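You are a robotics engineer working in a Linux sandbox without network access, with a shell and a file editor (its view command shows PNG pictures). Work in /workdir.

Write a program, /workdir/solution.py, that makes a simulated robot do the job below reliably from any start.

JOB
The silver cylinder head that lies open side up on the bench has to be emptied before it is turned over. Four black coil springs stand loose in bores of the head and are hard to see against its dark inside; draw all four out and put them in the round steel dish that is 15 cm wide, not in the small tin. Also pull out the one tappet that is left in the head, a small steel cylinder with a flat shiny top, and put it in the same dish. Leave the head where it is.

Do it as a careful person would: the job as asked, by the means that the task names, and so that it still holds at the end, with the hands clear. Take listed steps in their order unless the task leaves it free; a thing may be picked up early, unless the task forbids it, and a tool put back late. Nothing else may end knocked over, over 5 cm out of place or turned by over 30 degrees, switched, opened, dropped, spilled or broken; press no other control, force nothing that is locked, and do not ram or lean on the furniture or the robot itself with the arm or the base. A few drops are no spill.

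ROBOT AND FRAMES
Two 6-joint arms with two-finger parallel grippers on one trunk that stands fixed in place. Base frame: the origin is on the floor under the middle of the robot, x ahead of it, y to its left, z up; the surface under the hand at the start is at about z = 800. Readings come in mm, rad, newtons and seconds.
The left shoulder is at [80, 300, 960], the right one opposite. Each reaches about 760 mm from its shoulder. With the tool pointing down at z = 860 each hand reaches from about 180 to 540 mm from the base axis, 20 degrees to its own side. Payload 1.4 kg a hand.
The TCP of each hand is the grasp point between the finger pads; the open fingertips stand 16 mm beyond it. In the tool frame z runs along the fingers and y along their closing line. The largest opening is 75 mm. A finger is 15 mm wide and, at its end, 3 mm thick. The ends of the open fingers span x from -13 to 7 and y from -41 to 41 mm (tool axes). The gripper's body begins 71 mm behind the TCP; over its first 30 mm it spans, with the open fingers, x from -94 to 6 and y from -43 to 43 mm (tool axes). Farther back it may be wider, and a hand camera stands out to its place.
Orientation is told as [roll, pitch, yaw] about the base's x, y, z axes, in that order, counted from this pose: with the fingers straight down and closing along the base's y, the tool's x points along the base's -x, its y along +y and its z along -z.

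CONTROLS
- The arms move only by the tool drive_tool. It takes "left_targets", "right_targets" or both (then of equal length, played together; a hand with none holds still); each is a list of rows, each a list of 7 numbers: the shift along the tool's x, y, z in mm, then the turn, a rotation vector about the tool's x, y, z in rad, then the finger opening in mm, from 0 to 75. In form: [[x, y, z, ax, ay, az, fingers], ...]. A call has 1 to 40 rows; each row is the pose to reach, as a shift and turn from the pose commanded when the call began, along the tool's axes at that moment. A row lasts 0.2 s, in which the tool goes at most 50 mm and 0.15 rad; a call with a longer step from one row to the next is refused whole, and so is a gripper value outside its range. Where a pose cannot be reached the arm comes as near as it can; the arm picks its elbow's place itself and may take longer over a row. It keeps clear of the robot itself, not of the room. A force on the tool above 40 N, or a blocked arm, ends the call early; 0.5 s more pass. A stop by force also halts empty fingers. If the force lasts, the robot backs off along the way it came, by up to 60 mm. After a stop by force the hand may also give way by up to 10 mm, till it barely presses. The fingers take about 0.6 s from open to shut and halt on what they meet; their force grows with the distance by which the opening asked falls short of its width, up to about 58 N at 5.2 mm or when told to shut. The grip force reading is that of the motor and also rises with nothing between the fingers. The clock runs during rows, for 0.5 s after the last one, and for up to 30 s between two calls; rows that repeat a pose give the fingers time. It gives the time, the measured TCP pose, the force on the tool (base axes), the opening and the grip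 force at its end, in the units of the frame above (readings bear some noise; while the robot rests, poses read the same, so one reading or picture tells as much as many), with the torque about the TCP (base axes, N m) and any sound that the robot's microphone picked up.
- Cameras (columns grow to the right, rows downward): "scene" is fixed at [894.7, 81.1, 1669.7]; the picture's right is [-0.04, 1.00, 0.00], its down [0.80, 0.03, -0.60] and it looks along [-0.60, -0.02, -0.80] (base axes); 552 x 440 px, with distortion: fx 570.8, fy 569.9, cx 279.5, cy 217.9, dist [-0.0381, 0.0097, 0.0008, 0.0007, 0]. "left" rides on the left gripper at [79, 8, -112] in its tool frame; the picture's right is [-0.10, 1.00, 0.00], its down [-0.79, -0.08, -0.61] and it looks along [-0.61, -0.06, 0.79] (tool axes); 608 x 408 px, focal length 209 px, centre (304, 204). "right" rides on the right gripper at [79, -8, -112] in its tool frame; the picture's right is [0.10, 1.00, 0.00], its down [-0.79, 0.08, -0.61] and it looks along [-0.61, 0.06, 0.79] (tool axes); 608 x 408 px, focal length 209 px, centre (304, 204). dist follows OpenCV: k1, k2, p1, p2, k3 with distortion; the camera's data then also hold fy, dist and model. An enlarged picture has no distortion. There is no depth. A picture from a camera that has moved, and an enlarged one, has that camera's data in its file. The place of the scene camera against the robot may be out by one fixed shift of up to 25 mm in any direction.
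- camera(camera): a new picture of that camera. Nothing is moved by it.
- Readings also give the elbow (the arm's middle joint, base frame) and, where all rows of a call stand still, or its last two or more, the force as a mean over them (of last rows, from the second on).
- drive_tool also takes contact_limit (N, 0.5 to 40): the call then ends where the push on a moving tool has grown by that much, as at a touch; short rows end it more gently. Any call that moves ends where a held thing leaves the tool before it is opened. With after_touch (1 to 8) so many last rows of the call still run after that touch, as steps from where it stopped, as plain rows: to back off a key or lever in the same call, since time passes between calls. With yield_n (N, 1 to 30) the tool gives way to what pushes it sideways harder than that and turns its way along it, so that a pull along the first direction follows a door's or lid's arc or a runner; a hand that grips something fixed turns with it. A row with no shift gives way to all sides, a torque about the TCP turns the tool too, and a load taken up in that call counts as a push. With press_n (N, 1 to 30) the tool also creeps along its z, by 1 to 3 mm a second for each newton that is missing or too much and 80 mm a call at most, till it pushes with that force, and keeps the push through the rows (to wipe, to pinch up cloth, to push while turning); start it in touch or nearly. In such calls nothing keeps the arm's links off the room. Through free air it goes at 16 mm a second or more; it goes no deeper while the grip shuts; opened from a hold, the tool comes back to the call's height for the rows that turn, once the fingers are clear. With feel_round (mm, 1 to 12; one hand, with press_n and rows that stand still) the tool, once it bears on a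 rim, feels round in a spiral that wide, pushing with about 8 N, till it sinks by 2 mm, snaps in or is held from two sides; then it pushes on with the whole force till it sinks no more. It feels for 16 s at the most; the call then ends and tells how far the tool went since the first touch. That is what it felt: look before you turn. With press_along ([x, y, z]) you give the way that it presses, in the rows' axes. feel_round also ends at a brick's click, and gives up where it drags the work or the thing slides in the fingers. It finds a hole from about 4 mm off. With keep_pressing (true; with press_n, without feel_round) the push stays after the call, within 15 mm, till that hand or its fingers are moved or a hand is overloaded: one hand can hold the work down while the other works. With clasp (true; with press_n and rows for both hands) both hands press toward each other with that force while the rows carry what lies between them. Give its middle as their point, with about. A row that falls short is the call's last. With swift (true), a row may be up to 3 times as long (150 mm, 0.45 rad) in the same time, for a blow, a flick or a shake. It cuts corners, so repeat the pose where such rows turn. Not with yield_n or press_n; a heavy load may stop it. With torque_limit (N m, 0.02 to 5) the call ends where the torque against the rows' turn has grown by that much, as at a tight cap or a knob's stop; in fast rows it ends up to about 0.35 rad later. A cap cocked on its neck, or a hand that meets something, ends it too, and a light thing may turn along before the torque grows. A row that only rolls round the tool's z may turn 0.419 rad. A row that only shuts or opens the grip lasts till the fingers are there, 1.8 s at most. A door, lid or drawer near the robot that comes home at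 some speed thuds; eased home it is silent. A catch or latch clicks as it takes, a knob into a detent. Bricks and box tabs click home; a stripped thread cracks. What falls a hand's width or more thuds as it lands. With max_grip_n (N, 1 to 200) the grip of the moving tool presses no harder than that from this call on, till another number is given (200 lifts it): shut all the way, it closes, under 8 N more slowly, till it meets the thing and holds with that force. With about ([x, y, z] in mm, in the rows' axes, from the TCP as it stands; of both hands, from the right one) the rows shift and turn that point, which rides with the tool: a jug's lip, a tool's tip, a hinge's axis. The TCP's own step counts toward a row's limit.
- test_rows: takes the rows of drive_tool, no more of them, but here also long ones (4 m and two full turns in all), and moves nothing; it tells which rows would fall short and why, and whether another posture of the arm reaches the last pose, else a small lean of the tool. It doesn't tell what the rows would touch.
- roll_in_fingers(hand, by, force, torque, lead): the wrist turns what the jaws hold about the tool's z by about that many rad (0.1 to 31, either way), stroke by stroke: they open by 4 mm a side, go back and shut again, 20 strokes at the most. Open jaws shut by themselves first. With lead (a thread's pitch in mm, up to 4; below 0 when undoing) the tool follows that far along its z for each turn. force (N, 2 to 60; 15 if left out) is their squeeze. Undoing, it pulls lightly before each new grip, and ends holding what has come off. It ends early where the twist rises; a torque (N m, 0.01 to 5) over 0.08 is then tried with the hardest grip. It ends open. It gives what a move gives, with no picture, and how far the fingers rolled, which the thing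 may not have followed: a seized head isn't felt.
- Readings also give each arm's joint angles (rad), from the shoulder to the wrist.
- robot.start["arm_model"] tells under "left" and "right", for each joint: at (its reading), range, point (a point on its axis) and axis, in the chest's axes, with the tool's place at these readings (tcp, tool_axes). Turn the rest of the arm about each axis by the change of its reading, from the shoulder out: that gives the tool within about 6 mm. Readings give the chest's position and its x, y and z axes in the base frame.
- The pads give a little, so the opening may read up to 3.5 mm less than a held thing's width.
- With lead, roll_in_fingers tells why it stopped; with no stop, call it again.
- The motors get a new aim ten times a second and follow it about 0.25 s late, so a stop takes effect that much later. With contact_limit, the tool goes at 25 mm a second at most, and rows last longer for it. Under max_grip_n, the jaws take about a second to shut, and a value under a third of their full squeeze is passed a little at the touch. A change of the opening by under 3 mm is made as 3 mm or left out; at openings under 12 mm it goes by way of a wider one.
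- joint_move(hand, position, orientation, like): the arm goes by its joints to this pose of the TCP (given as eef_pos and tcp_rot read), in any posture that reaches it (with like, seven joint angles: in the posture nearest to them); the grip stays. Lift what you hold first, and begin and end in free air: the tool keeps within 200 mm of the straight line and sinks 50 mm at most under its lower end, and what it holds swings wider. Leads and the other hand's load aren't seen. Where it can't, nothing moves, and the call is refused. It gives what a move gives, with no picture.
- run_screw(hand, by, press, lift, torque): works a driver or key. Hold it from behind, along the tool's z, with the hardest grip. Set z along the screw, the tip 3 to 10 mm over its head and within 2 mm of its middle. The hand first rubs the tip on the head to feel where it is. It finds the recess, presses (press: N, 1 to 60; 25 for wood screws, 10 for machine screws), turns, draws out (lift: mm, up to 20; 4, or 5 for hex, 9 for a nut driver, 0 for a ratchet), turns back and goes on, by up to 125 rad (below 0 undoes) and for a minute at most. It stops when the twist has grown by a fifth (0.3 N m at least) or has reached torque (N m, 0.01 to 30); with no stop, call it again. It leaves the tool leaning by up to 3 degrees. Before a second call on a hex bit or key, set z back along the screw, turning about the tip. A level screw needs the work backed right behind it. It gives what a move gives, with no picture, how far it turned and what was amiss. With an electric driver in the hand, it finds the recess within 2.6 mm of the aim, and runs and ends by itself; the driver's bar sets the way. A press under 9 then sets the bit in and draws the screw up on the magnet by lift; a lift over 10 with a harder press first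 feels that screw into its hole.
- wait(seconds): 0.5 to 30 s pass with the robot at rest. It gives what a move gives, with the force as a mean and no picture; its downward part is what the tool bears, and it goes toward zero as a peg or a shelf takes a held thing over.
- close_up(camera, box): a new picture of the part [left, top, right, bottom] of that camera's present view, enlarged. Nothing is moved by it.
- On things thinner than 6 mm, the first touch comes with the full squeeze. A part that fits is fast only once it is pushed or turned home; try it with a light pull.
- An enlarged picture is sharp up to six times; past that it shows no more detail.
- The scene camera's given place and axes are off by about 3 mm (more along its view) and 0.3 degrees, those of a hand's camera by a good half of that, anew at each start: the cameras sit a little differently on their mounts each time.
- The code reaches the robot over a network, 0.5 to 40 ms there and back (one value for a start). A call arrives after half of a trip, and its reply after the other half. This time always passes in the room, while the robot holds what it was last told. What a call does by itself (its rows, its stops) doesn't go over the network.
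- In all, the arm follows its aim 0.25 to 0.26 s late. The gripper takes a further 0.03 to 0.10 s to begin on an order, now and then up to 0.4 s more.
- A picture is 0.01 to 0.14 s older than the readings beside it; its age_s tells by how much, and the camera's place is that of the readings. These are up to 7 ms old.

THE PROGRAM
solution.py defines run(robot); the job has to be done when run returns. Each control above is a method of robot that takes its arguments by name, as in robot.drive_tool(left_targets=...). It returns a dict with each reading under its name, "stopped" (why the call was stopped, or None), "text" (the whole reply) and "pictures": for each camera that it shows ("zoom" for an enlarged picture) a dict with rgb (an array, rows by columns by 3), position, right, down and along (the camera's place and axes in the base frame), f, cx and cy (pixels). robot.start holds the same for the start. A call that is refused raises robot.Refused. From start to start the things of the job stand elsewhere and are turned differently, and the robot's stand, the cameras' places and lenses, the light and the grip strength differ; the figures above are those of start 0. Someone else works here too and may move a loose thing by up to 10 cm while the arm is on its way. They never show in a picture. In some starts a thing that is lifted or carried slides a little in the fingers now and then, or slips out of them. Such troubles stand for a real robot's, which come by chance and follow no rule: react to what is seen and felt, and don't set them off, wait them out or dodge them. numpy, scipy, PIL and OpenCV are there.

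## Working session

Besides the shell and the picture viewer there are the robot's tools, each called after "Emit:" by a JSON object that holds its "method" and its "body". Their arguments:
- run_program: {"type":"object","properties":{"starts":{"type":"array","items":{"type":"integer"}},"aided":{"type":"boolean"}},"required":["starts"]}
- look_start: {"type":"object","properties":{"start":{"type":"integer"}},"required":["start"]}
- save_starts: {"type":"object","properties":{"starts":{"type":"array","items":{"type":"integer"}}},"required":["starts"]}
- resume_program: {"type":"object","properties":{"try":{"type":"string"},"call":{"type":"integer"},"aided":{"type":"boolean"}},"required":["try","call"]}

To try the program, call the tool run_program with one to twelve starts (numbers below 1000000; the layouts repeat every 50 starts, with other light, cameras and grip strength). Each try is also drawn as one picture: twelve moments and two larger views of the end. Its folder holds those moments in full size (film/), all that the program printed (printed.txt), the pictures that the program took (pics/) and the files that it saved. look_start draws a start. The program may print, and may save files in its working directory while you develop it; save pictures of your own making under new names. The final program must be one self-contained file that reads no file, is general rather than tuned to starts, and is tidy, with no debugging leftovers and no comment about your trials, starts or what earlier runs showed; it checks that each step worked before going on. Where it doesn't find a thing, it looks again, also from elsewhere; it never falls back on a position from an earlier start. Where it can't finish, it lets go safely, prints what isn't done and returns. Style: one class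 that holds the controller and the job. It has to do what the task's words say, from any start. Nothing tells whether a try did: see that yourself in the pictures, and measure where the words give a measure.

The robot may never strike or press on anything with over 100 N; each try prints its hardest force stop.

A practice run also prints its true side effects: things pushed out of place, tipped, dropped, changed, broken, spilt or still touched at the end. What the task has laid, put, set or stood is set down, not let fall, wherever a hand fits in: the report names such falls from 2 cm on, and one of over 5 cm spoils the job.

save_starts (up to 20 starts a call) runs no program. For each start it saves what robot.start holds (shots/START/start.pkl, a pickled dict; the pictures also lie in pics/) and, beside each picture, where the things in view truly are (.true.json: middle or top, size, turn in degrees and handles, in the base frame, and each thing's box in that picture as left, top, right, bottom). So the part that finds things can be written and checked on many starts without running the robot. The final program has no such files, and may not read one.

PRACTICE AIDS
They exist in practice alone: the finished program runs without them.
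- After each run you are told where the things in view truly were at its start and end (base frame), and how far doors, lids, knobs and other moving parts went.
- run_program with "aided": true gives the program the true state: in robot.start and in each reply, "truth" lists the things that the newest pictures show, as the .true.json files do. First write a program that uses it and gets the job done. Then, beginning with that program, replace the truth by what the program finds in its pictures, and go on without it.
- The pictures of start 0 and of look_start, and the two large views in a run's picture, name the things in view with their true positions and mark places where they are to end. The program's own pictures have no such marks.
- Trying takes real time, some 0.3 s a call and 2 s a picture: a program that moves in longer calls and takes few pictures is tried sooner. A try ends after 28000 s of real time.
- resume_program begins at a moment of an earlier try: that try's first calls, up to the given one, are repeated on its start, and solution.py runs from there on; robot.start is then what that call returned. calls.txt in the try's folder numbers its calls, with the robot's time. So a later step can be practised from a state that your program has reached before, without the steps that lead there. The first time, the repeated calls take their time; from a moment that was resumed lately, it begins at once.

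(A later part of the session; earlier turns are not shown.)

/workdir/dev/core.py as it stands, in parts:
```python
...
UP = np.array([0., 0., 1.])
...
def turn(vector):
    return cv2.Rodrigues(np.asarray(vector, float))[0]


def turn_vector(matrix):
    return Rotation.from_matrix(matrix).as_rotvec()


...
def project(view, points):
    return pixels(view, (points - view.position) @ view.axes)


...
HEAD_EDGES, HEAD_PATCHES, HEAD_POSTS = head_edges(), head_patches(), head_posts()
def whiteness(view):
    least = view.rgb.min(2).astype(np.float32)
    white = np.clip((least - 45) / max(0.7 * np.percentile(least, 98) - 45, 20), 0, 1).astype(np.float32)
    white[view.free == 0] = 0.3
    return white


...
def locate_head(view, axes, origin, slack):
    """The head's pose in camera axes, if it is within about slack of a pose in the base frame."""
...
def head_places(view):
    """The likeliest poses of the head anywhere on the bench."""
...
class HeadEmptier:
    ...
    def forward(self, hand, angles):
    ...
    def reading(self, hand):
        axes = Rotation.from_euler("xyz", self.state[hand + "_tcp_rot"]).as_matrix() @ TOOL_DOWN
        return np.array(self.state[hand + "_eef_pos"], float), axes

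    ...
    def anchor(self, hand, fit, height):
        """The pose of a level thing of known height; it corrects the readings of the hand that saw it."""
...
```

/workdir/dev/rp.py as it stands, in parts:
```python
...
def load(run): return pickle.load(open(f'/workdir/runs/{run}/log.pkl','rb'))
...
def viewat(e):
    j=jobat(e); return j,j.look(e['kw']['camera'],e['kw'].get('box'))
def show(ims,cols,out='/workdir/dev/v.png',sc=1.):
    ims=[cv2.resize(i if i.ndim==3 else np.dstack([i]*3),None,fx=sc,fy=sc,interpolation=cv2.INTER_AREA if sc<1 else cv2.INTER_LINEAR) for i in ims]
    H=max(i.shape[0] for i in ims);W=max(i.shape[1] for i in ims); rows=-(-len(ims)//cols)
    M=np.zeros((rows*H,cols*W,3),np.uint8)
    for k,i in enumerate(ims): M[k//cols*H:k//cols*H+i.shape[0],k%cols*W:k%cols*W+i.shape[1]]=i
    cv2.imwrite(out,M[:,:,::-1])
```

Emit:
{"method": "run_program", "body": {"starts": [117,118,119,120], "aided": true}}

```text
start 117: the program ran to its end; ended at 796 s after 602 calls; force stops 0; side effects: none; picture: runs/022_start117/film.png
truly, at the start (base frame, mm): valve spring middle [533.0, -246.0, 916.0], turned -90.0 degrees; spring dish top [451.0, 164.0, 814.0], turned -169.0 degrees; valve spring middle [533.0, -192.0, 916.0], turned -90.0 degrees; valve spring middle [533.0, -158.0, 916.0], turned -90.0 degrees; valve spring middle [533.0, -106.0, 916.0], turned -90.0 degrees; number one tappet middle [532.0, -71.0, 907.0], turned -90.0 degrees; spring dish middle [451.0, 164.0, 821.0], turned -169.0 degrees; twin-cam cylinder head middle [538.0, -220.0, 880.0], turned -90.0 degrees
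truly, at the end (base frame, mm): valve spring middle [533.0, -246.0, 916.0], turned -90.0 degrees; spring dish top [451.0, 164.0, 814.0], turned -169.0 degrees; valve spring middle [533.0, -192.0, 916.0], turned -90.0 degrees; valve spring middle [533.0, -158.0, 916.0], turned -90.0 degrees; valve spring middle [473.0, 133.0, 835.0], turned -156.0 degrees; number one tappet middle [480.0, 176.0, 828.0], turned 162.0 degrees; twin-cam cylinder head middle [538.0, -220.0, 880.0], turned -90.0 degrees; spring dish middle [451.0, 164.0, 821.0], turned -169.0 degrees
Setback: test drop
Setback: the fingers did not get hold of a spring
Setback: the cylinder head is not where it was
Setback: test drop
Setback: the fingers did not get hold of a tappet
Setback: the left hand could not take the tappet over
Setback: the left hand could not take the tappet over
Setback: the left hand could not take the tappet over
Done: all five parts are in the dish.

start 118: the program ran to its end; ended at 565 s after 375 calls; force stops 0; side effects: none; picture: runs/022_start118/film.png
truly, at the start (base frame, mm): valve spring middle [583.0, -196.0, 916.0], turned -90.0 degrees; spring dish top [705.0, 200.0, 814.0], turned 60.0 degrees; valve spring middle [583.0, -142.0, 916.0], turned -90.0 degrees; valve spring middle [583.0, -108.0, 916.0], turned -90.0 degrees; valve spring middle [583.0, -56.0, 916.0], turned -90.0 degrees; number one tappet middle [582.0, -21.0, 907.0], turned -90.0 degrees; twin-cam cylinder head middle [588.0, -170.0, 880.0], turned -90.0 degrees; spring dish middle [705.0, 200.0, 821.0], turned 60.0 degrees
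truly, at the end (base frame, mm): valve spring middle [583.0, -196.0, 916.0], turned -90.0 degrees; spring dish top [705.0, 200.0, 814.0], turned 60.0 degrees; valve spring middle [583.0, -142.0, 916.0], turned -90.0 degrees; valve spring middle [583.0, -108.0, 916.0], turned -90.0 degrees; valve spring middle [737.0, 173.0, 835.0], turned -146.0 degrees; number one tappet middle [735.0, 218.0, 826.0], turned -140.0 degrees; twin-cam cylinder head middle [588.0, -170.0, 880.0], turned -90.0 degrees; spring dish middle [705.0, 200.0, 821.0], turned 60.0 degrees
truly, parts that move: degreaser bottle trigger turns from 0 (shut) to 20 (open) degrees: -0 at the start, -0 to -0 on the way, -0 at the end
Setback: test drop
Setback: the left hand could not take the spring over
Setback: the left hand could not take the spring over
Setback: the left hand could not take the spring over
Setback: test drop
Setback: the left hand could not take the tappet over
Done: all five parts are in the dish.

start 119: the program ran to its end; ended at 695 s after 323 calls; force stops 0; side effects: none; picture: runs/022_start119/film.png
truly, at the start (base frame, mm): valve spring middle [533.0, -196.0, 916.0], turned -90.0 degrees; spring dish top [469.0, 282.0, 814.0], turned -110.0 degrees; valve spring middle [533.0, -142.0, 916.0], turned -90.0 degrees; valve spring middle [533.0, -108.0, 916.0], turned -90.0 degrees; valve spring middle [533.0, -56.0, 916.0], turned -90.0 degrees; number one tappet middle [532.0, -21.0, 907.0], turned -90.0 degrees; spring dish middle [469.0, 282.0, 821.0], turned -110.0 degrees; twin-cam cylinder head middle [538.0, -170.0, 880.0], turned -90.0 degrees
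truly, at the end (base frame, mm): valve spring middle [533.0, -196.0, 916.0], turned -90.0 degrees; spring dish top [469.0, 282.0, 814.0], turned -110.0 degrees; valve spring middle [533.0, -142.0, 916.0], turned -90.0 degrees; valve spring middle [533.0, -108.0, 916.0], turned -90.0 degrees; valve spring middle [533.0, -56.0, 916.0], turned -90.0 degrees; number one tappet middle [532.0, -21.0, 907.0], turned -90.0 degrees; twin-cam cylinder head middle [538.0, -170.0, 880.0], turned -90.0 degrees; spring dish middle [469.0, 282.0, 821.0], turned -110.0 degrees
Setback: the cylinder head is not to be seen
Setback: the cylinder head is not to be seen
Setback: the cylinder head is not to be seen
Setback: the cylinder head is not to be seen
Setback: the cylinder head is not to be seen
Setback: the cylinder head is not to be seen
Setback: the cylinder head is not to be seen
Setback: the cylinder head is not to be seen
Setback: the cylinder head is not to be seen
Setback: the cylinder head is not to be seen
Setback: the cylinder head is not to be seen
Setback: the cylinder head is not to be seen
Setback: the cylinder head is not to be seen
Setback: the cylinder head is not to be seen
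Setback: the cylinder head is not to be seen
Setback: the cylinder head is not to be seen
Not done. Not seen in the dish: spring, tappet.

start 120: the program ran to its end; ended at 1018 s after 796 calls; force stops 0; side effects: none; picture: runs/022_start120/film.png
truly, at the start (base frame, mm): valve spring middle [583.0, -246.0, 916.0], turned -90.0 degrees; spring dish top [671.0, 249.0, 814.0], turned -142.0 degrees; valve spring middle [583.0, -192.0, 916.0], turned -90.0 degrees; valve spring middle [583.0, -158.0, 916.0], turned -90.0 degrees; valve spring middle [583.0, -106.0, 916.0], turned -90.0 degrees; number one tappet middle [582.0, -71.0, 907.0], turned -90.0 degrees; twin-cam cylinder head middle [588.0, -220.0, 880.0], turned -90.0 degrees; spring dish middle [671.0, 249.0, 821.0], turned -142.0 degrees
truly, at the end (base frame, mm): valve spring middle [583.0, -246.0, 916.0], turned -90.0 degrees; spring dish top [671.0, 249.0, 814.0], turned -142.0 degrees; valve spring middle [583.0, -192.0, 916.0], turned -90.0 degrees; valve spring middle [583.0, -158.0, 916.0], turned -90.0 degrees; valve spring middle [701.0, 226.0, 835.0], turned -141.0 degrees; number one tappet middle [583.0, -70.0, 918.0], turned -97.0 degrees; twin-cam cylinder head middle [588.0, -220.0, 880.0], turned -90.0 degrees; spring dish middle [671.0, 249.0, 821.0], turned -142.0 degrees
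Setback: test drop
Setback: the cylinder head is not where it was
Setback: the fingers did not get hold of a spring
Setback: the fingers did not get hold of a spring
Setback: test drop
Setback: the fingers did not get hold of a tappet
Setback: the left hand could not take the tappet over
Setback: the left hand could not take the tappet over
Setback: the left hand could not take the tappet over
Setback: the left hand could not take the tappet over
Setback: the left hand could not take the tappet over
Setback: the left hand could not take the tappet over
Setback: the fingers did not get hold of a tappet
Setback: no tappet is to be seen within the fingers' reach
Setback: no tappet is to be seen within the fingers' reach
Setback: no tappet is to be seen within the fingers' reach
Not done. Not seen in the dish: tappet.
```

```bash
cd /workdir; head -30 runs/022_start119/notes.txt | cut -c1-200; cat dev/rp.py
```

```text
4 t=10.1 mount right [-1.9 -1.5  4.9] 0.63
8 t=20.4 mount left [ 1.72 -0.27  0.54] 0.74
11 t=29.1 anchor left 113.24 0.63 [460.8 281.9 847.3] [1.4 2.6 0. ]
14 t=38.0 no head 47.84 0.10
16 t=42.7 no head 42.95 0.08
19 t=50.0 no head 51.74 0.10
22 t=56.8 no head 82.26 0.16
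25 t=65.7 no head 94.74 0.18
25 t=65.7 TROUBLE the cylinder head is not to be seen
33 t=80.7 no head 43.07 0.09
35 t=85.2 no head 45.04 0.09
39 t=92.8 no head 53.81 0.10
42 t=99.5 no head 80.03 0.15
45 t=108.4 no head 74.16 0.14
45 t=108.4 TROUBLE the cylinder head is not to be seen
53 t=120.8 no head 44.99 0.09
55 t=127.3 no head 41.84 0.08
58 t=134.2 no head 57.38 0.11
61 t=141.8 no head 89.77 0.17
64 t=151.5 no head 87.19 0.17
64 t=151.5 TROUBLE the cylinder head is not to be seen
72 t=165.3 no head 42.95 0.08
74 t=171.6 no head 46.94 0.09
77 t=179.1 no head 53.22 0.10
81 t=188.0 no head 90.11 0.17
84 t=197.1 no head 81.08 0.15
84 t=197.1 TROUBLE the cylinder head is not to be seen
92 t=210.1 no head 42.21 0.08
94 t=214.2 no head 42.80 0.08
97 t=220.4 no head 50.44 0.10
import pickle,numpy as np,sys,cv2
from types import SimpleNamespace
import core
from core import *
np.set_printoptions(precision=1,suppress=True,linewidth=200)
def load(run): return pickle.load(open(f'/workdir/runs/{run}/log.pkl','rb'))
def jobat(e):
    j=HeadEmptier.__new__(HeadEmptier); J=e['job']
    j.state=J['state']; j.arms={h:SimpleNamespace(**m) for h,m in J['arms'].items()}; j.head_axes,j.head_origin=J['head']; j.dish=J.get('dish')
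    j.robot=SimpleNamespace(camera=lambda **k:{'pictures':e['pics']},close_up=lambda **k:{'pictures':e['pics']})
    j.note=lambda *v:print(*v); j.settle=lambda *a:0; j.setbacks=0
    return j
def viewat(e):
    j=jobat(e); return j,j.look(e['kw']['camera'],e['kw'].get('box'))
def show(ims,cols,out='/workdir/dev/v.png',sc=1.):
    ims=[cv2.resize(i if i.ndim==3 else np.dstack([i]*3),None,fx=sc,fy=sc,interpolation=cv2.INTER_AREA if sc<1 else cv2.INTER_LINEAR) for i in ims]
    H=max(i.shape[0] for i in ims);W=max(i.shape[1] for i in ims); rows=-(-len(ims)//cols)
    M=np.zeros((rows*H,cols*W,3),np.uint8)
    for k,i in enumerate(ims): M[k//cols*H:k//cols*H+i.shape[0],k%cols*W:k%cols*W+i.shape[1]]=i
    cv2.imwrite(out,M[:,:,::-1])
```

```bash
cd /workdir/dev; cat > t119.py <<'E'
from rp import *
L=load('022_start119'); ims=[]
for n in (14,16,19):
    j,v=viewat(L[n-1]); im=v.rgb.copy(); ims.append(im)
    T=L[n-1]['reply'].get('truth')
    pl=head_places(v)
    w=(whiteness(v)*255).astype(np.uint8); w=np.dstack([w]*3)
    for a,o in pl:
        f=locate_head(v,a,o,10.); print(n,o,np.degrees(np.arctan2(a[1,0],a[0,0])).round(),round(f.support),round(f.share,2))
    a,o=pl[0]
    for p in project(v,o+HEAD_EDGES[0]@a.T): cv2.circle(w,tuple(int(x) for x in p),1,(255,0,0),-1)
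    ims.append(w); print(np.percentile(v.rgb.min(2),[50,90,98]))
show(ims,2)
E
python3 t119.py
```

```text
14 [736. -65. 930.] 175.0 43 0.09
14 [745. -56. 930.] 180.0 48 0.1
14 [769. -71. 930.] 170.0 44 0.08
14 [628. -56. 930.] -5.0 39 0.08
14 [751. -50. 930.] -175.0 33 0.07
14 [670. -56. 930.] -10.0 33 0.07
[ 57. 166. 216.]
16 [739. -62. 930.] 175.0 43 0.09
16 [748. -56. 930.] 180.0 36 0.07
16 [769. -71. 930.] 170.0 43 0.08
16 [631. -56. 930.] -5.0 40 0.08
16 [751. -50. 930.] -175.0 32 0.06
16 [670. -56. 930.] -10.0 32 0.06
[ 62. 179. 232.]
19 [718. -62. 930.] 175.0 49 0.09
19 [760. -74. 930.] 170.0 41 0.08
19 [652. -59. 930.] -10.0 38 0.07
19 [652. -62. 930.] -5.0 41 0.08
19 [739. -77. 930.] 165.0 52 0.1
19 [724. -53. 930.] 180.0 41 0.08
[ 58. 185. 221.]
```

View /workdir/dev/v.png

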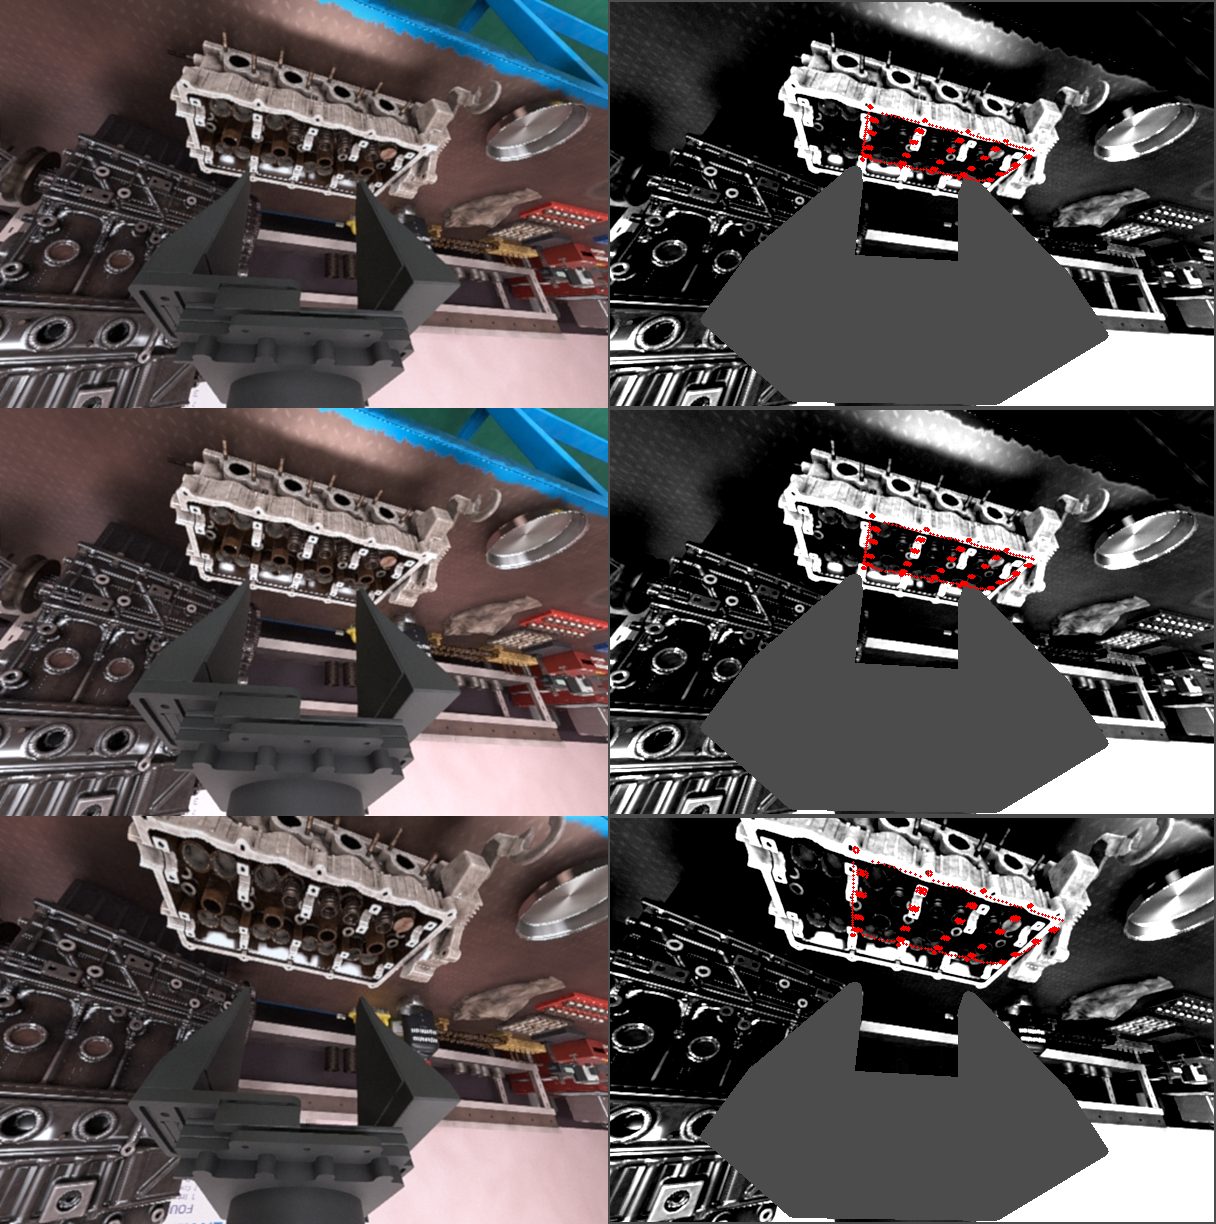

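```bash
cd /workdir/dev; cat > t119b.py <<'E'
from rp import *
import glob,time
L=load('022_start119')
for n in (14,16,19,22,25):
    j,v=viewat(L[n-1])
    o=np.array([533,-170.+0,930]); 
    f=max((locate_head(v,np.eye(3),o+[dx,0,0],s) for s in (10,20,30) for dx in (0,40,80)),key=lambda f:f.support)
    print(n,v.position,np.degrees(np.arccos(-v.axes[2,2])).round(),round(f.support),round(f.share,2)); j.anchor('right',f,930.)
for f in sorted(glob.glob('/workdir/runs/0[12]*/notes.txt')):
    l=[x for x in open(f) if 'anchor right' in x or 'no head' in x]
    if l and 'no head' not in l[0]: print(f.split('/')[-2],l[0].strip()[:110])
    elif l: print(f.split('/')[-2],'!!!!',l[0].strip())
E
python3 t119b.py | tail -62
```

```text
14 [ 271.3 -214.1 1191.1] 72.0 252 0.53
anchor right 251.84778721365632 0.5313244455984311 [ 533.4 -162.4  955.1] [-2.3  9.9  0. ]
16 [ 271.2 -214.1 1190.8] 72.0 255 0.54
anchor right 254.6561263479895 0.5372492117046191 [ 533.4 -162.5  955. ] [-2.3 10.1  0. ]
19 [ 325.8 -194.1 1190.7] 78.0 308 0.58
anchor right 308.3195630169947 0.5817350245603674 [ 531.8 -159.4  959.9] [-2.8 10.1  0. ]
22 [ 217.9  -95.1 1189.3] 77.0 249 0.47
anchor right 249.1661053158386 0.47280095885358364 [ 519.  -148.5  958.5] [-7.   8.5  0. ]
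25 [ 272.5 -356.6 1189.3] 72.0 233 0.45
anchor right 233.19704062828163 0.45193224927961556 [ 539.1 -186.9  953.7] [2.8 9.7 0. ]
014_start52 10 t=34.0 anchor right 283.83 0.54 [ 534.6 -215.9  934.3] [-0.41  1.24  0.  ]
014_start56 10 t=34.1 anchor right 258.16 0.49 [ 583.8 -121.9  927.6] [-1.67 -1.92  0.  ]
014_start66 10 t=34.0 anchor right 329.47 0.62 [ 479.2 -120.6  925.4] [ 1.3 -2.1  0. ]
014_start71 10 t=34.2 anchor right 236.99 0.45 [ 584.6 -176.6  932.3] [-0.43  0.68  0.  ]
014_start73 12 t=36.8 anchor right 272.68 0.51 [ 584.7 -224.2  927.7] [ 0.78 -1.78  0.  ]
014_start78 10 t=34.1 anchor right 276.65 0.52 [ 530.9 -114.2  934.3] [-0.79  1.28  0.  ]
015_start50 !!!! 10 t=34.4 no head 215.35 0.41
015_start51 !!!! 10 t=34.2 no head 178.96 0.34
015_start53 10 t=34.2 anchor right 277.95 0.52 [ 533.7 -167.5  930.7] [0.37 0.14 0.  ]
015_start54 10 t=34.6 anchor right 322.57 0.61 [ 534.  -173.1  935. ] [-3.4  1.   0. ]
015_start55 !!!! 10 t=34.7 no head 219.35 0.41
015_start56 10 t=34.0 anchor right 260.06 0.49 [ 583.7 -122.   927.4] [-1.6  -1.83  0.  ]
015_start57 10 t=34.1 anchor right 275.69 0.52 [ 533.8 -214.1  940.9] [-0.6  3.9  0. ]
015_start58 10 t=34.5 anchor right 331.91 0.63 [ 537.9 -213.5  925.6] [ 1.3 -2.1  0. ]
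015_start62 10 t=33.9 anchor right 338.51 0.64 [ 482.7 -164.5  931. ] [-0.15  0.08  0.  ]
015_start63 10 t=34.1 anchor right 300.86 0.57 [ 533.4 -163.6  933.9] [0.55 1.31 0.  ]
015_start65 10 t=34.3 anchor right 246.83 0.47 [ 584.5 -212.8  933.6] [-1.13  0.44  0.  ]
015_start68 10 t=34.2 anchor right 268.93 0.51 [ 581.  -168.4  934. ] [-2.3  0.7  0. ]
016_start100 15 t=39.2 anchor right 330.17 0.62 [ 536.4 -129.   924.1] [-0.4 -2.9  0. ]
016_start51 14 t=38.4 anchor right 171.29 0.33 [ 582.1 -161.1  938.6] [-2.8  2.9  0. ]
016_start55 14 t=38.8 anchor right 224.01 0.42 [ 536.5 -123.6  925.2] [ 1.55 -1.77  0.  ]
016_start58 14 t=38.3 anchor right 325.58 0.61 [ 537.8 -213.7  925.7] [ 1.2 -2.1  0. ]
017_start101 14 t=38.7 anchor right 200.69 0.39 [ 582.  -161.3  939.2] [-2.6  2.7  0. ]
017_start102 14 t=38.2 anchor right 317.90 0.60 [ 534.6 -215.8  934.3] [-0.33  1.36  0.  ]
017_start106 14 t=38.0 anchor right 241.92 0.46 [ 583.7 -122.4  927.3] [-1.48 -1.95  0.  ]
017_start58 15 t=39.6 anchor right 322.87 0.61 [ 537.8 -213.7  925.6] [ 1.3 -2.2  0. ]
018_start103 14 t=38.2 anchor right 231.16 0.44 [ 533.7 -166.   930.5] [0.37 0.01 0.  ]
018_start104 15 t=39.8 anchor right 317.29 0.60 [ 534.  -173.1  935.1] [-3.2  1.2  0. ]
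018_start107 14 t=38.4 anchor right 257.78 0.49 [ 533.9 -213.9  939.9] [-0.8  3.7  0. ]
019_start105 7 t=18.8 anchor right 330.68 0.62 [ 536.3 -123.7  925.5] [ 1.5 -2.4  0. ]
019_start108 7 t=18.8 anchor right 351.59 0.66 [ 537.5 -213.9  925.6] [ 1.4 -2.1  0. ]
019_start109 7 t=18.9 anchor right 323.15 0.61 [ 539.4 -259.8  933.7] [2.5 1.4 0. ]
019_start110 7 t=18.8 anchor right 266.68 0.50 [ 583.8 -173.2  933.5] [-1.6   0.42  0.  ]
019_start111 7 t=18.7 anchor right 359.06 0.68 [ 482.1 -219.2  935.2] [-0.18  1.4   0.  ]
019_start112 7 t=18.8 anchor right 350.05 0.66 [ 482.2 -164.4  931.4] [-0.24  0.22  0.  ]
020_start113 15 t=39.4 anchor right 332.54 0.63 [ 532.8 -163.7  934.2] [0.5  1.27 0.  ]
020_start114 15 t=39.3 anchor right 276.32 0.52 [ 585.7 -221.3  927.7] [ 1.72 -1.    0.  ]
020_start115 17 t=42.1 anchor right 294.68 0.56 [ 584.1 -212.1  933.7] [-1.04  0.44  0.  ]
021_start116 14 t=38.1 anchor right 297.36 0.56 [ 479.3 -120.6  925.6] [ 1.6 -2.2  0. ]
021_start121 15 t=39.3 anchor right 255.75 0.48 [ 584.5 -175.4  932.7] [-0.2   0.49  0.  ]
021_start123 17 t=41.6 anchor right 257.00 0.48 [ 584.9 -223.8  927.6] [ 0.78 -1.71  0.  ]
021_start156 14 t=38.2 anchor right 259.88 0.49 [ 583.9 -122.4  927.6] [-1.7 -2.2  0. ]
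022_start117 14 t=38.3 anchor right 331.58 0.63 [ 532.3 -226.9  929.2] [-0.53 -0.89  0.  ]
022_start118 15 t=39.2 anchor right 298.74 0.57 [ 581.1 -168.7  933.7] [-2.6  0.6  0. ]
022_start119 !!!! 14 t=38.0 no head 47.84 0.10
022_start120 14 t=38.3 anchor right 288.54 0.54 [ 583.6 -223.6  932.3] [-0.2   0.28  0.  ]
```

```bash
cd /workdir/dev; cat > jo.py <<'E'
from rp import *
import glob,os
# collect head observations: joint angles, camera-frame fit, truth
out={}
for run in sys.argv[1:]:
    L=load(run); obs=[]; model=None
    T=None
    for e in L:
        for t in e['reply'].get('truth') or []:
            if 'cylinder head' in t['name'] and 'centre' in t: T=np.array(t['centre'])
        if T is not None: break
    for e in L:
        if e['call']=='camera' and e['kw']['camera']=='right' and 'job' in e and e['job']['arms']['right']['camera'] is not None:
            j,v=viewat(e)
            if j.head_origin is None: prior=(np.eye(3),np.array([T[0]-5,T[1]+3,930.])); sl=(10,20,30)
            else: prior=(j.head_axes,j.head_origin); sl=(8,)
            f=max((locate_head(v,*prior,s) for s in sl),key=lambda f:f.support)
            if f.share>0.3 and f.support>60:
                obs.append(dict(q=np.array(j.state['right_joint angles'])[[0,1,3,4,5,6]],read=j.reading('right'),fit=f,cam=j.arms['right'].camera))
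                model=j
            if len(obs)>=16 or e['n']>330: break
    model.robot=model.note=model.settle=None
    pickle.dump((model,obs,T),open(f'/tmp/obs_{run}.pkl','wb')); print(run,len(obs),T)
E
python3 jo.py 022_start119 021_start116 021_start121 017_start58 017_start101 018_start107
```

```text
022_start119 16 [ 538. -170.  880.]
021_start116 16 [ 488. -120.  880.]
021_start121 16 [ 588. -170.  880.]
017_start58 16 [ 538. -220.  880.]
017_start101 16 [ 588. -170.  880.]
018_start107 16 [ 538. -220.  880.]
```

```bash
cd /workdir/dev; cat > jo2.py <<'E'
from rp import *
from scipy.optimize import least_squares
import glob
for f in sorted(glob.glob('/tmp/obs_*.pkl')):
    j,obs,T=pickle.load(open(f,'rb'))
    # model vs reading
    e=[j.forward('right',o['q'])[0]-o['read'][0] for o in obs]
    def res(x,w=1):
        r=[]; H=turn(x[11]*UP); O=np.array([x[9],x[10],930.])
        for o in obs:
            p0,a0,_=j.forward('right',o['q']); p1,a1,_=j.forward('right',o['q']+x[:6])
            p=o['read'][0]+p1-p0; a=a1@a0.T@o['read'][1]
            C=a@o['cam'][1]@turn(x[6:9]); c=p+a@o['cam'][0]
            # where the tcp is, seen from the head
            Ct=H@o['fit'].axes.T; ct=O-Ct@o['fit'].origin
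            at=Ct@turn(x[6:9]).T@o['cam'][1].T; pt=ct-at@o['cam'][0]
            r.append(np.r_[pt-p,np.degrees(turn_vector(at@a.T))])
        r=np.array(r)
        if w==0: return r
        return np.r_[(r/[1.5,1.5,1.5,.4,.4,.4]).ravel(),x[:6]/0.05,x[6:9]/0.004]
    x0=np.r_[np.zeros(9),T[0]-5,T[1],0]
    s=least_squares(res,x0,x_scale=np.r_[np.full(9,.01),5,5,.01])
    r=res(s.x,0); x1=x0.copy(); x1[9:]=s.x[9:]
    print(f[9:-4],'offs',np.degrees(s.x[:6]),'head',s.x[9:11]-T[:2],np.degrees(s.x[11]).round(1),'\n   rms',np.sqrt((r**2).mean(0)),'max',np.abs(r).max(0),'raw',np.abs(res(x1,0)).max(0),'fk',np.abs(e).max(0))
E
python3 jo2.py
```

```text
017_start101 offs [ 0.1 -0.   0.9  3.1  2.2  0.6] head [-17.7  -6.4] -0.5 
   rms [0.5 1.  0.5 0.1 0.1 0.2] max [1.3 1.5 1.  0.3 0.4 0.4] raw [13.6 12.4 12.5  3.2  3.7  1.9] fk [0.5 0.6 0.6]
017_start58 offs [ 0.   0.1 -0.3 -1.5  2.5  4.3] head [ 4.  -7.1] -0.9 
   rms [0.4 0.8 0.4 0.1 0.1 0.1] max [1.1 1.3 0.7 0.2 0.2 0.2] raw [9.8 3.8 4.4 1.2 2.8 5.1] fk [0.4 0.6 0.8]
018_start107 offs [-0.   1.1 -0.6  3.4 -0.2  0.3] head [-14.6   3.5] 0.8 
   rms [0.6 1.5 0.6 0.1 0.1 0.2] max [1.5 2.2 1.1 0.2 0.2 0.3] raw [10.9  5.7 11.7  1.4  3.9  0.3] fk [0.5 0.7 0.9]
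021_start116 offs [-0.1  0.2 -0.1 -1.8  1.8  3. ] head [ 3.6 -5. ] -0.4 
   rms [0.6 1.  0.9 0.3 0.1 0.1] max [1.1 2.1 1.7 0.6 0.3 0.2] raw [10.   2.1  4.4  1.6  2.3  3.7] fk [0.4 0.6 0.6]
021_start121 offs [-0.1 -0.5  1.2  0.1 -1.2 -1.8] head [-9.5  1.9] 0.3 
   rms [0.5 0.9 0.6 0.1 0.1 0.1] max [1.  2.1 1.1 0.3 0.4 0.3] raw [5.3 3.  3.7 0.7 0.9 2.3] fk [0.4 0.8 0.6]
022_start119 offs [ 0.  -1.5  4.8  7.1 -2.3 -1.7] head [-45.9   4.5] 0.1 
   rms [0.8 1.  1.7 0.2 0.2 0.1] max [1.6 2.1 2.8 0.4 0.3 0.1] raw [39.8 25.6 30.4  7.3 10.2  2.7] fk [0.4 0.6 0.7]
```

```bash
cd /workdir/dev; cat > jo3.py <<'E'
from rp import *
from scipy.optimize import least_squares
import glob
for f in sorted(glob.glob('/tmp/obs_*.pkl')):
  j,obs,T=pickle.load(open(f,'rb'))
  for name,sj,sr,st in (('joint',.1,1e-4,1e-2),('tool',1e-4,.1,20),('both',.1,.1,20)):
    def res(x,w=1):
        r=[]; H=np.eye(3); O=np.array([T[0]-5.2+x[12],T[1]+x[13],930.])
        for o in obs:
            p0,a0,_=j.forward('right',o['q']); p1,a1,_=j.forward('right',o['q']+x[:6])
            p=o['read'][0]+p1-p0; a=a1@a0.T@o['read'][1]
            p=p+a@x[9:12]; a=a@turn(x[6:9])
            Ct=H@o['fit'].axes.T; ct=O-Ct@o['fit'].origin
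            at=Ct@o['cam'][1].T; pt=ct-at@o['cam'][0]
            r.append(np.r_[pt-p,np.degrees(turn_vector(at@a.T))])
        r=np.array(r)
        if w==0: return r
        return np.r_[(r/[1.5,1.5,1.5,.4,.4,.4]).ravel(),x[:6]/sj,x[6:9]/sr,x[9:12]/st,x[12]/.3,x[13]/3]
    x0=np.zeros(14)
    s=least_squares(res,x0,x_scale=np.r_[np.full(9,.01),5,5,5,5,5])
    r=res(s.x,0)
    print(f[9:-4],name,'offs',np.degrees(s.x[:6]),'tool',np.degrees(s.x[6:9]),s.x[9:12],s.x[13].round(1),'rms',np.sqrt((r**2).mean(0)))
  print('   raw mean',res(x0,0).mean(0),'sd',res(x0,0).std(0))
E
python3 jo3.py
```

```text
017_start101 joint offs [-0.3  3.7 -5.1  5.2  1.8 -0.2] tool [0. 0. 0.] [-0. -0.  0.] -4.7 rms [0.8 1.9 1.8 0.1 0.2 0.2]
017_start101 tool offs [-0.  0.  0.  0.  0. -0.] tool [ 2.5  3.5 -0.3] [ 6.6 -2.5  8.5] 1.9 rms [0.6 2.  1.1 0.6 0.6 0.2]
017_start101 both offs [ 0.1  1.7 -2.4  4.1  1.8 -0. ] tool [0.2 0.5 0.1] [-2.8 -0.4  6.2] -2.1 rms [0.5 1.8 1.  0.1 0.1 0.2]
   raw mean [  0.7  -4.  -10.8  -2.8   3.1  -1.2] sd [0.9 1.9 1.1 0.4 0.3 0.2]
017_start58 joint offs [ 1.6 -1.9  2.8 -2.5  2.8  4.9] tool [ 0. -0.  0.] [ 0. -0. -0.] 3.2 rms [0.9 0.8 1.3 0.1 0.1 0.1]
017_start58 tool offs [ 0. -0. -0. -0.  0.  0.] tool [ 1.7 -2.   3.7] [-0.2  4.  -3.3] -1.4 rms [0.5 1.1 0.7 0.5 0.4 0.1]
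017_start58 both offs [ 1.3 -0.6 -0.5 -0.2  2.5  2.4] tool [ 0.1 -0.4  2.3] [4.2 1.3 3.1] 1.1 rms [0.3 0.9 0.9 0.1 0.1 0.1]
   raw mean [-2.1  5.1  3.   0.4 -2.1 -4. ] sd [0.9 0.9 0.6 0.5 0.4 0.1]
018_start107 joint offs [-1.5  3.1 -3.6  4.4 -0.6 -0.3] tool [-0.  0. -0.] [ 0.  0. -0.] -5.4 rms [0.7 1.5 1.3 0.1 0.1 0.2]
018_start107 tool offs [-0.  0.  0.  0.  0.  0.] tool [0.9 3.8 0.5] [ 6.3 -3.4  8.4] 3.0 rms [0.7 1.8 0.9 0.6 0.3 0.2]
018_start107 both offs [-1.5  2.4 -2.5  2.4  0.3 -0.1] tool [-0.6  1.8 -0.4] [ 5.1  2.3 -0.7] -4.6 rms [0.5 0.9 1.1 0.2 0.1 0.2]
   raw mean [  0.2  -6.4 -10.5  -1.    3.8  -0.9] sd [0.4 2.  0.9 0.2 0.1 0.2]
021_start116 joint offs [ 1.2 -1.2  2.1 -2.5  2.1  3.7] tool [ 0. -0.  0.] [ 0.  0. -0.] 1.6 rms [0.7 1.  1.5 0.3 0.1 0.1]
021_start116 tool offs [ 0. -0. -0. -0.  0.  0.] tool [ 1.3 -1.9  2.8] [-1.9  4.  -1. ] -1.3 rms [0.4 1.  0.9 0.7 0.2 0.1]
021_start116 both offs [ 0.7 -0.2 -0.2 -0.8  2.   1.7] tool [-0.1 -0.5  1.7] [2.6 4.2 1.4] 0.9 rms [0.6 1.  1.1 0.3 0.1 0.1]
   raw mean [-0.3  5.3  1.7  0.8 -1.9 -3.1] sd [1.1 1.1 0.9 0.4 0.4 0.1]
021_start121 joint offs [-0.7  0.4 -0.3  0.6 -1.4 -2. ] tool [-0.  0.  0.] [-0. -0.  0.] -2.0 rms [0.5 1.2 0.7 0.1 0.1 0.1]
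021_start121 tool offs [-0.  0.  0.  0. -0. -0.] tool [-1.   0.6 -1.5] [ 1.5 -1.3  1.8] 0.5 rms [0.5 1.3 1.  0.4 0.2 0.1]
021_start121 both offs [-0.6 -0.   0.2  0.5 -1.3 -0.9] tool [-0.   0.  -1.1] [-0.9 -1.   1.2] -1.7 rms [0.4 1.1 0.6 0.1 0.1 0.1]
   raw mean [ 0.4 -1.8 -2.3 -0.3  0.6  1.8] sd [0.6 1.3 1.  0.3 0.3 0.1]
022_start119 joint offs [-3.4  6.3 -4.7  8.4 -3.6 -4.8] tool [0. 0. 0.] [-0. -0.  0.] -3.6 rms [ 4.3 10.7  1.6  0.2  0.3  0.1]
022_start119 tool offs [-0. -0.  0.  0. -0. -0.] tool [-0.4 10.2 -2.9] [ 16.6 -14.9  20.2] -2.7 rms [ 2.8 12.6  2.4  1.9  0.5  0.2]
022_start119 both offs [  0.1   3.8 -14.4  20.6  -3.9  -1. ] tool [ 1.8  0.  -0.7] [-29.   -9.2  62.2] 4.9 rms [1.7 1.6 1.5 0.1 0.2 0.1]
   raw mean [  2.8 -12.  -26.2  -2.5   9.7   2.5] sd [ 3.3 12.5  2.5  3.   0.6  0.1]
```

```bash
cd /workdir; python3 - <<'E'
import glob,re
seen={}
for f in sorted(glob.glob('runs/0[12]*/notes.txt')):
    s=int(f.split('start')[1].split('/')[0]); L=open(f).read().split('\n')
    o=[L[i-1] for i,l in enumerate(L) if ' take ' in l and ' offer ' in L[i-1]]
    a=[l for l in L if 'anchor left' in l]; r=[l for l in L if 'anchor right' in l]
    if o and a: seen[s%50]=(s,re.findall(r'\[.*?\]',o[0])[0],re.findall(r'\[.*?\]',a[0])[-1],re.findall(r'\[.*?\]',r[0])[-1])
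for k in sorted(seen): print(k,*seen[k])
E
```

```text
Traceback (most recent call last):
  File "<stdin>", line 7, in <module>
IndexError: list index out of range
```

```bash
cd /workdir; python3 - <<'E'
import glob,re
seen={}
for f in sorted(glob.glob('runs/0[12]*/notes.txt')):
    s=int(f.split('start')[1].split('/')[0]); L=open(f).read().split('\n')
    o=[L[i-1] for i,l in enumerate(L) if ' take ' in l and ' offer ' in L[i-1]]
    a=[l for l in L if 'anchor left' in l]; r=[l for l in L if 'anchor right' in l]
    try: seen[s%50]=(s,re.findall(r'\[.*?\]',o[0])[0],'L',re.findall(r'\[.*?\]',a[0])[-1],'R',re.findall(r'\[.*?\]',r[0])[-1])
    except IndexError: pass
for k in sorted(seen): print(k,*seen[k])
E
```

```text
0 100 [-0.01 -0.43  0.52] L [0.3 2.6 0. ] R [-0.4 -2.9  0. ]
1 101 [ 4.9 -0.8  2.8] L [0.  3.2 0. ] R [-2.6  2.7  0. ]
2 102 [17.2 -6.4 -4.3] L [-1.58 -0.64  0.  ] R [-0.33  1.36  0.  ]
3 103 [-7.  -5.3  5.5] L [0.2 3.6 0. ] R [0.37 0.01 0.  ]
4 104 [20.9 -1.8 -6.5] L [-1.08 -1.    0.  ] R [-3.2  1.2  0. ]
5 55 [-0.08 -0.71 -0.54] L [-1.  -2.3  0. ] R [ 1.55 -1.77  0.  ]
6 156 [ 7.3 -2.5 -1.4] L [-0.57 -0.03  0.  ] R [-1.7 -2.2  0. ]
7 107 [-0.5 -4.8  4.3] L [0.1 3.4 0. ] R [-0.8  3.7  0. ]
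8 58 [ 29.6  -3.  -14. ] L [-0.4 -4.1  0. ] R [ 1.3 -2.2  0. ]
12 62 [-0.64  1.49 -0.39] L [ 2.2 -1.1  0. ] R [-0.15  0.08  0.  ]
13 113 [-11.1  -0.3  13.9] L [0.1 4.9 0. ] R [0.5  1.27 0.  ]
14 114 [-14.7  -6.6   5.6] L [1.28 1.53 0.  ] R [ 1.72 -1.    0.  ]
15 115 [-7.3 -1.6 -3.1] L [0.2 5.1 0. ] R [-1.04  0.44  0.  ]
16 116 [ 1.9 -3.8 -3.6] L [-1.93  1.8   0.  ] R [ 1.6 -2.2  0. ]
17 117 [-18.6  -7.9   0.1] L [0.  3.7 0. ] R [-0.53 -0.89  0.  ]
18 68 [-0.36 -1.38 -0.58] L [-1.04 -0.18  0.  ] R [-2.3  0.7  0. ]
20 120 [-15.5  -6.2   5.6] L [-0.1  3.2  0. ] R [-0.2   0.28  0.  ]
21 121 [ 7.4 -8.  -4.1] L [ 0.6  -0.35  0.  ] R [-0.2   0.49  0.  ]
23 123 [-16.1  -1.5  -0.3] L [2.5 2.3 0. ] R [ 0.78 -1.71  0.  ]
28 78 [-0.1  2.8  0.1] L [-1.9  4.6  0. ] R [-0.79  1.28  0.  ]
```

```bash
cd /workdir/dev; cat > jo4.py <<'E'
from rp import *
from scipy.optimize import least_squares
import glob
for f in sorted(glob.glob('/tmp/obs_*.pkl')):
    j,obs,T=pickle.load(open(f,'rb')); q0=j.arms['right'].at
    def res(x,w=1):
        r=[]; H=np.eye(3); O=np.array([T[0]-5.2,T[1]-1.,930.])
        for o in obs:
            p0,a0,_=j.forward('right',o['q']); p1,a1,_=j.forward('right',o['q']+x[:6])
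            p=o['read'][0]+p1-p0+x[9:12]; a=a1@a0.T@o['read'][1]@turn(x[6:9])
            at=H@o['fit'].axes.T@o['cam'][1].T; pt=O-H@o['fit'].axes.T@o['fit'].origin-at@o['cam'][0]
            r.append(np.r_[pt-p,np.degrees(turn_vector(at@a.T))])
        r=np.array(r)
        if w==0: return r
        return np.r_[(r/[1.,1.,1.,.2,.2,.2]).ravel(),x[:6]/.1,x[6:9]/.004,x[9:12]/100]
    s=least_squares(res,np.zeros(12),x_scale=np.r_[np.full(9,.01),5,5,5])
    r=res(s.x,0); x=s.x
    print(f[9:-4],'offs',np.degrees(x[:6]),'shift',x[9:12],'rms',np.sqrt((r**2).mean(0)),'err at start',j.forward('right',q0+x[:6])[0]-j.forward('right',q0)[0]+x[9:12])
E
python3 jo4.py
```

```text
017_start101 offs [ 0.6  0.1 -0.4  4.4  2.2  0.6] shift [15.   1.3 -4.5] rms [0.3 0.8 0.4 0.1 0.1 0.2] err at start [-1.3 -1.4  0.2]
017_start58 offs [ 1.   0.  -0.9 -0.8  2.5  4.4] shift [-7.1 -1.6 -3.1] rms [0.3 0.7 0.4 0.1 0.1 0.1] err at start [ 1.5  0.3 -0.6]
018_start107 offs [-0.6  0.6 -1.1  4.5 -0.   0.5] shift [11.6  2.3 -5.5] rms [0.2 1.4 0.5 0.1 0.1 0.2] err at start [-1.9 -0.8 -1.3]
021_start116 offs [ 0.3  0.2  0.2 -2.1  1.9  3. ] shift [-7.9  0.8  1.7] rms [0.7 1.  0.9 0.3 0.1 0.1] err at start [-0.5 -0.9 -1.4]
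021_start121 offs [-0.4 -0.5  0.4  0.8 -1.2 -1.8] shift [ 4.2  0.3 -2.4] rms [0.4 0.9 0.6 0.1 0.1 0.1] err at start [-0.8 -0.  -0.7]
022_start119 offs [-0.3  1.2 -4.1 12.9 -2.5 -2. ] shift [ 41.9  -3.2 -20.7] rms [0.4 0.7 0.6 0.1 0.1 0.1] err at start [ 8.4  0.9 -1.4]
```

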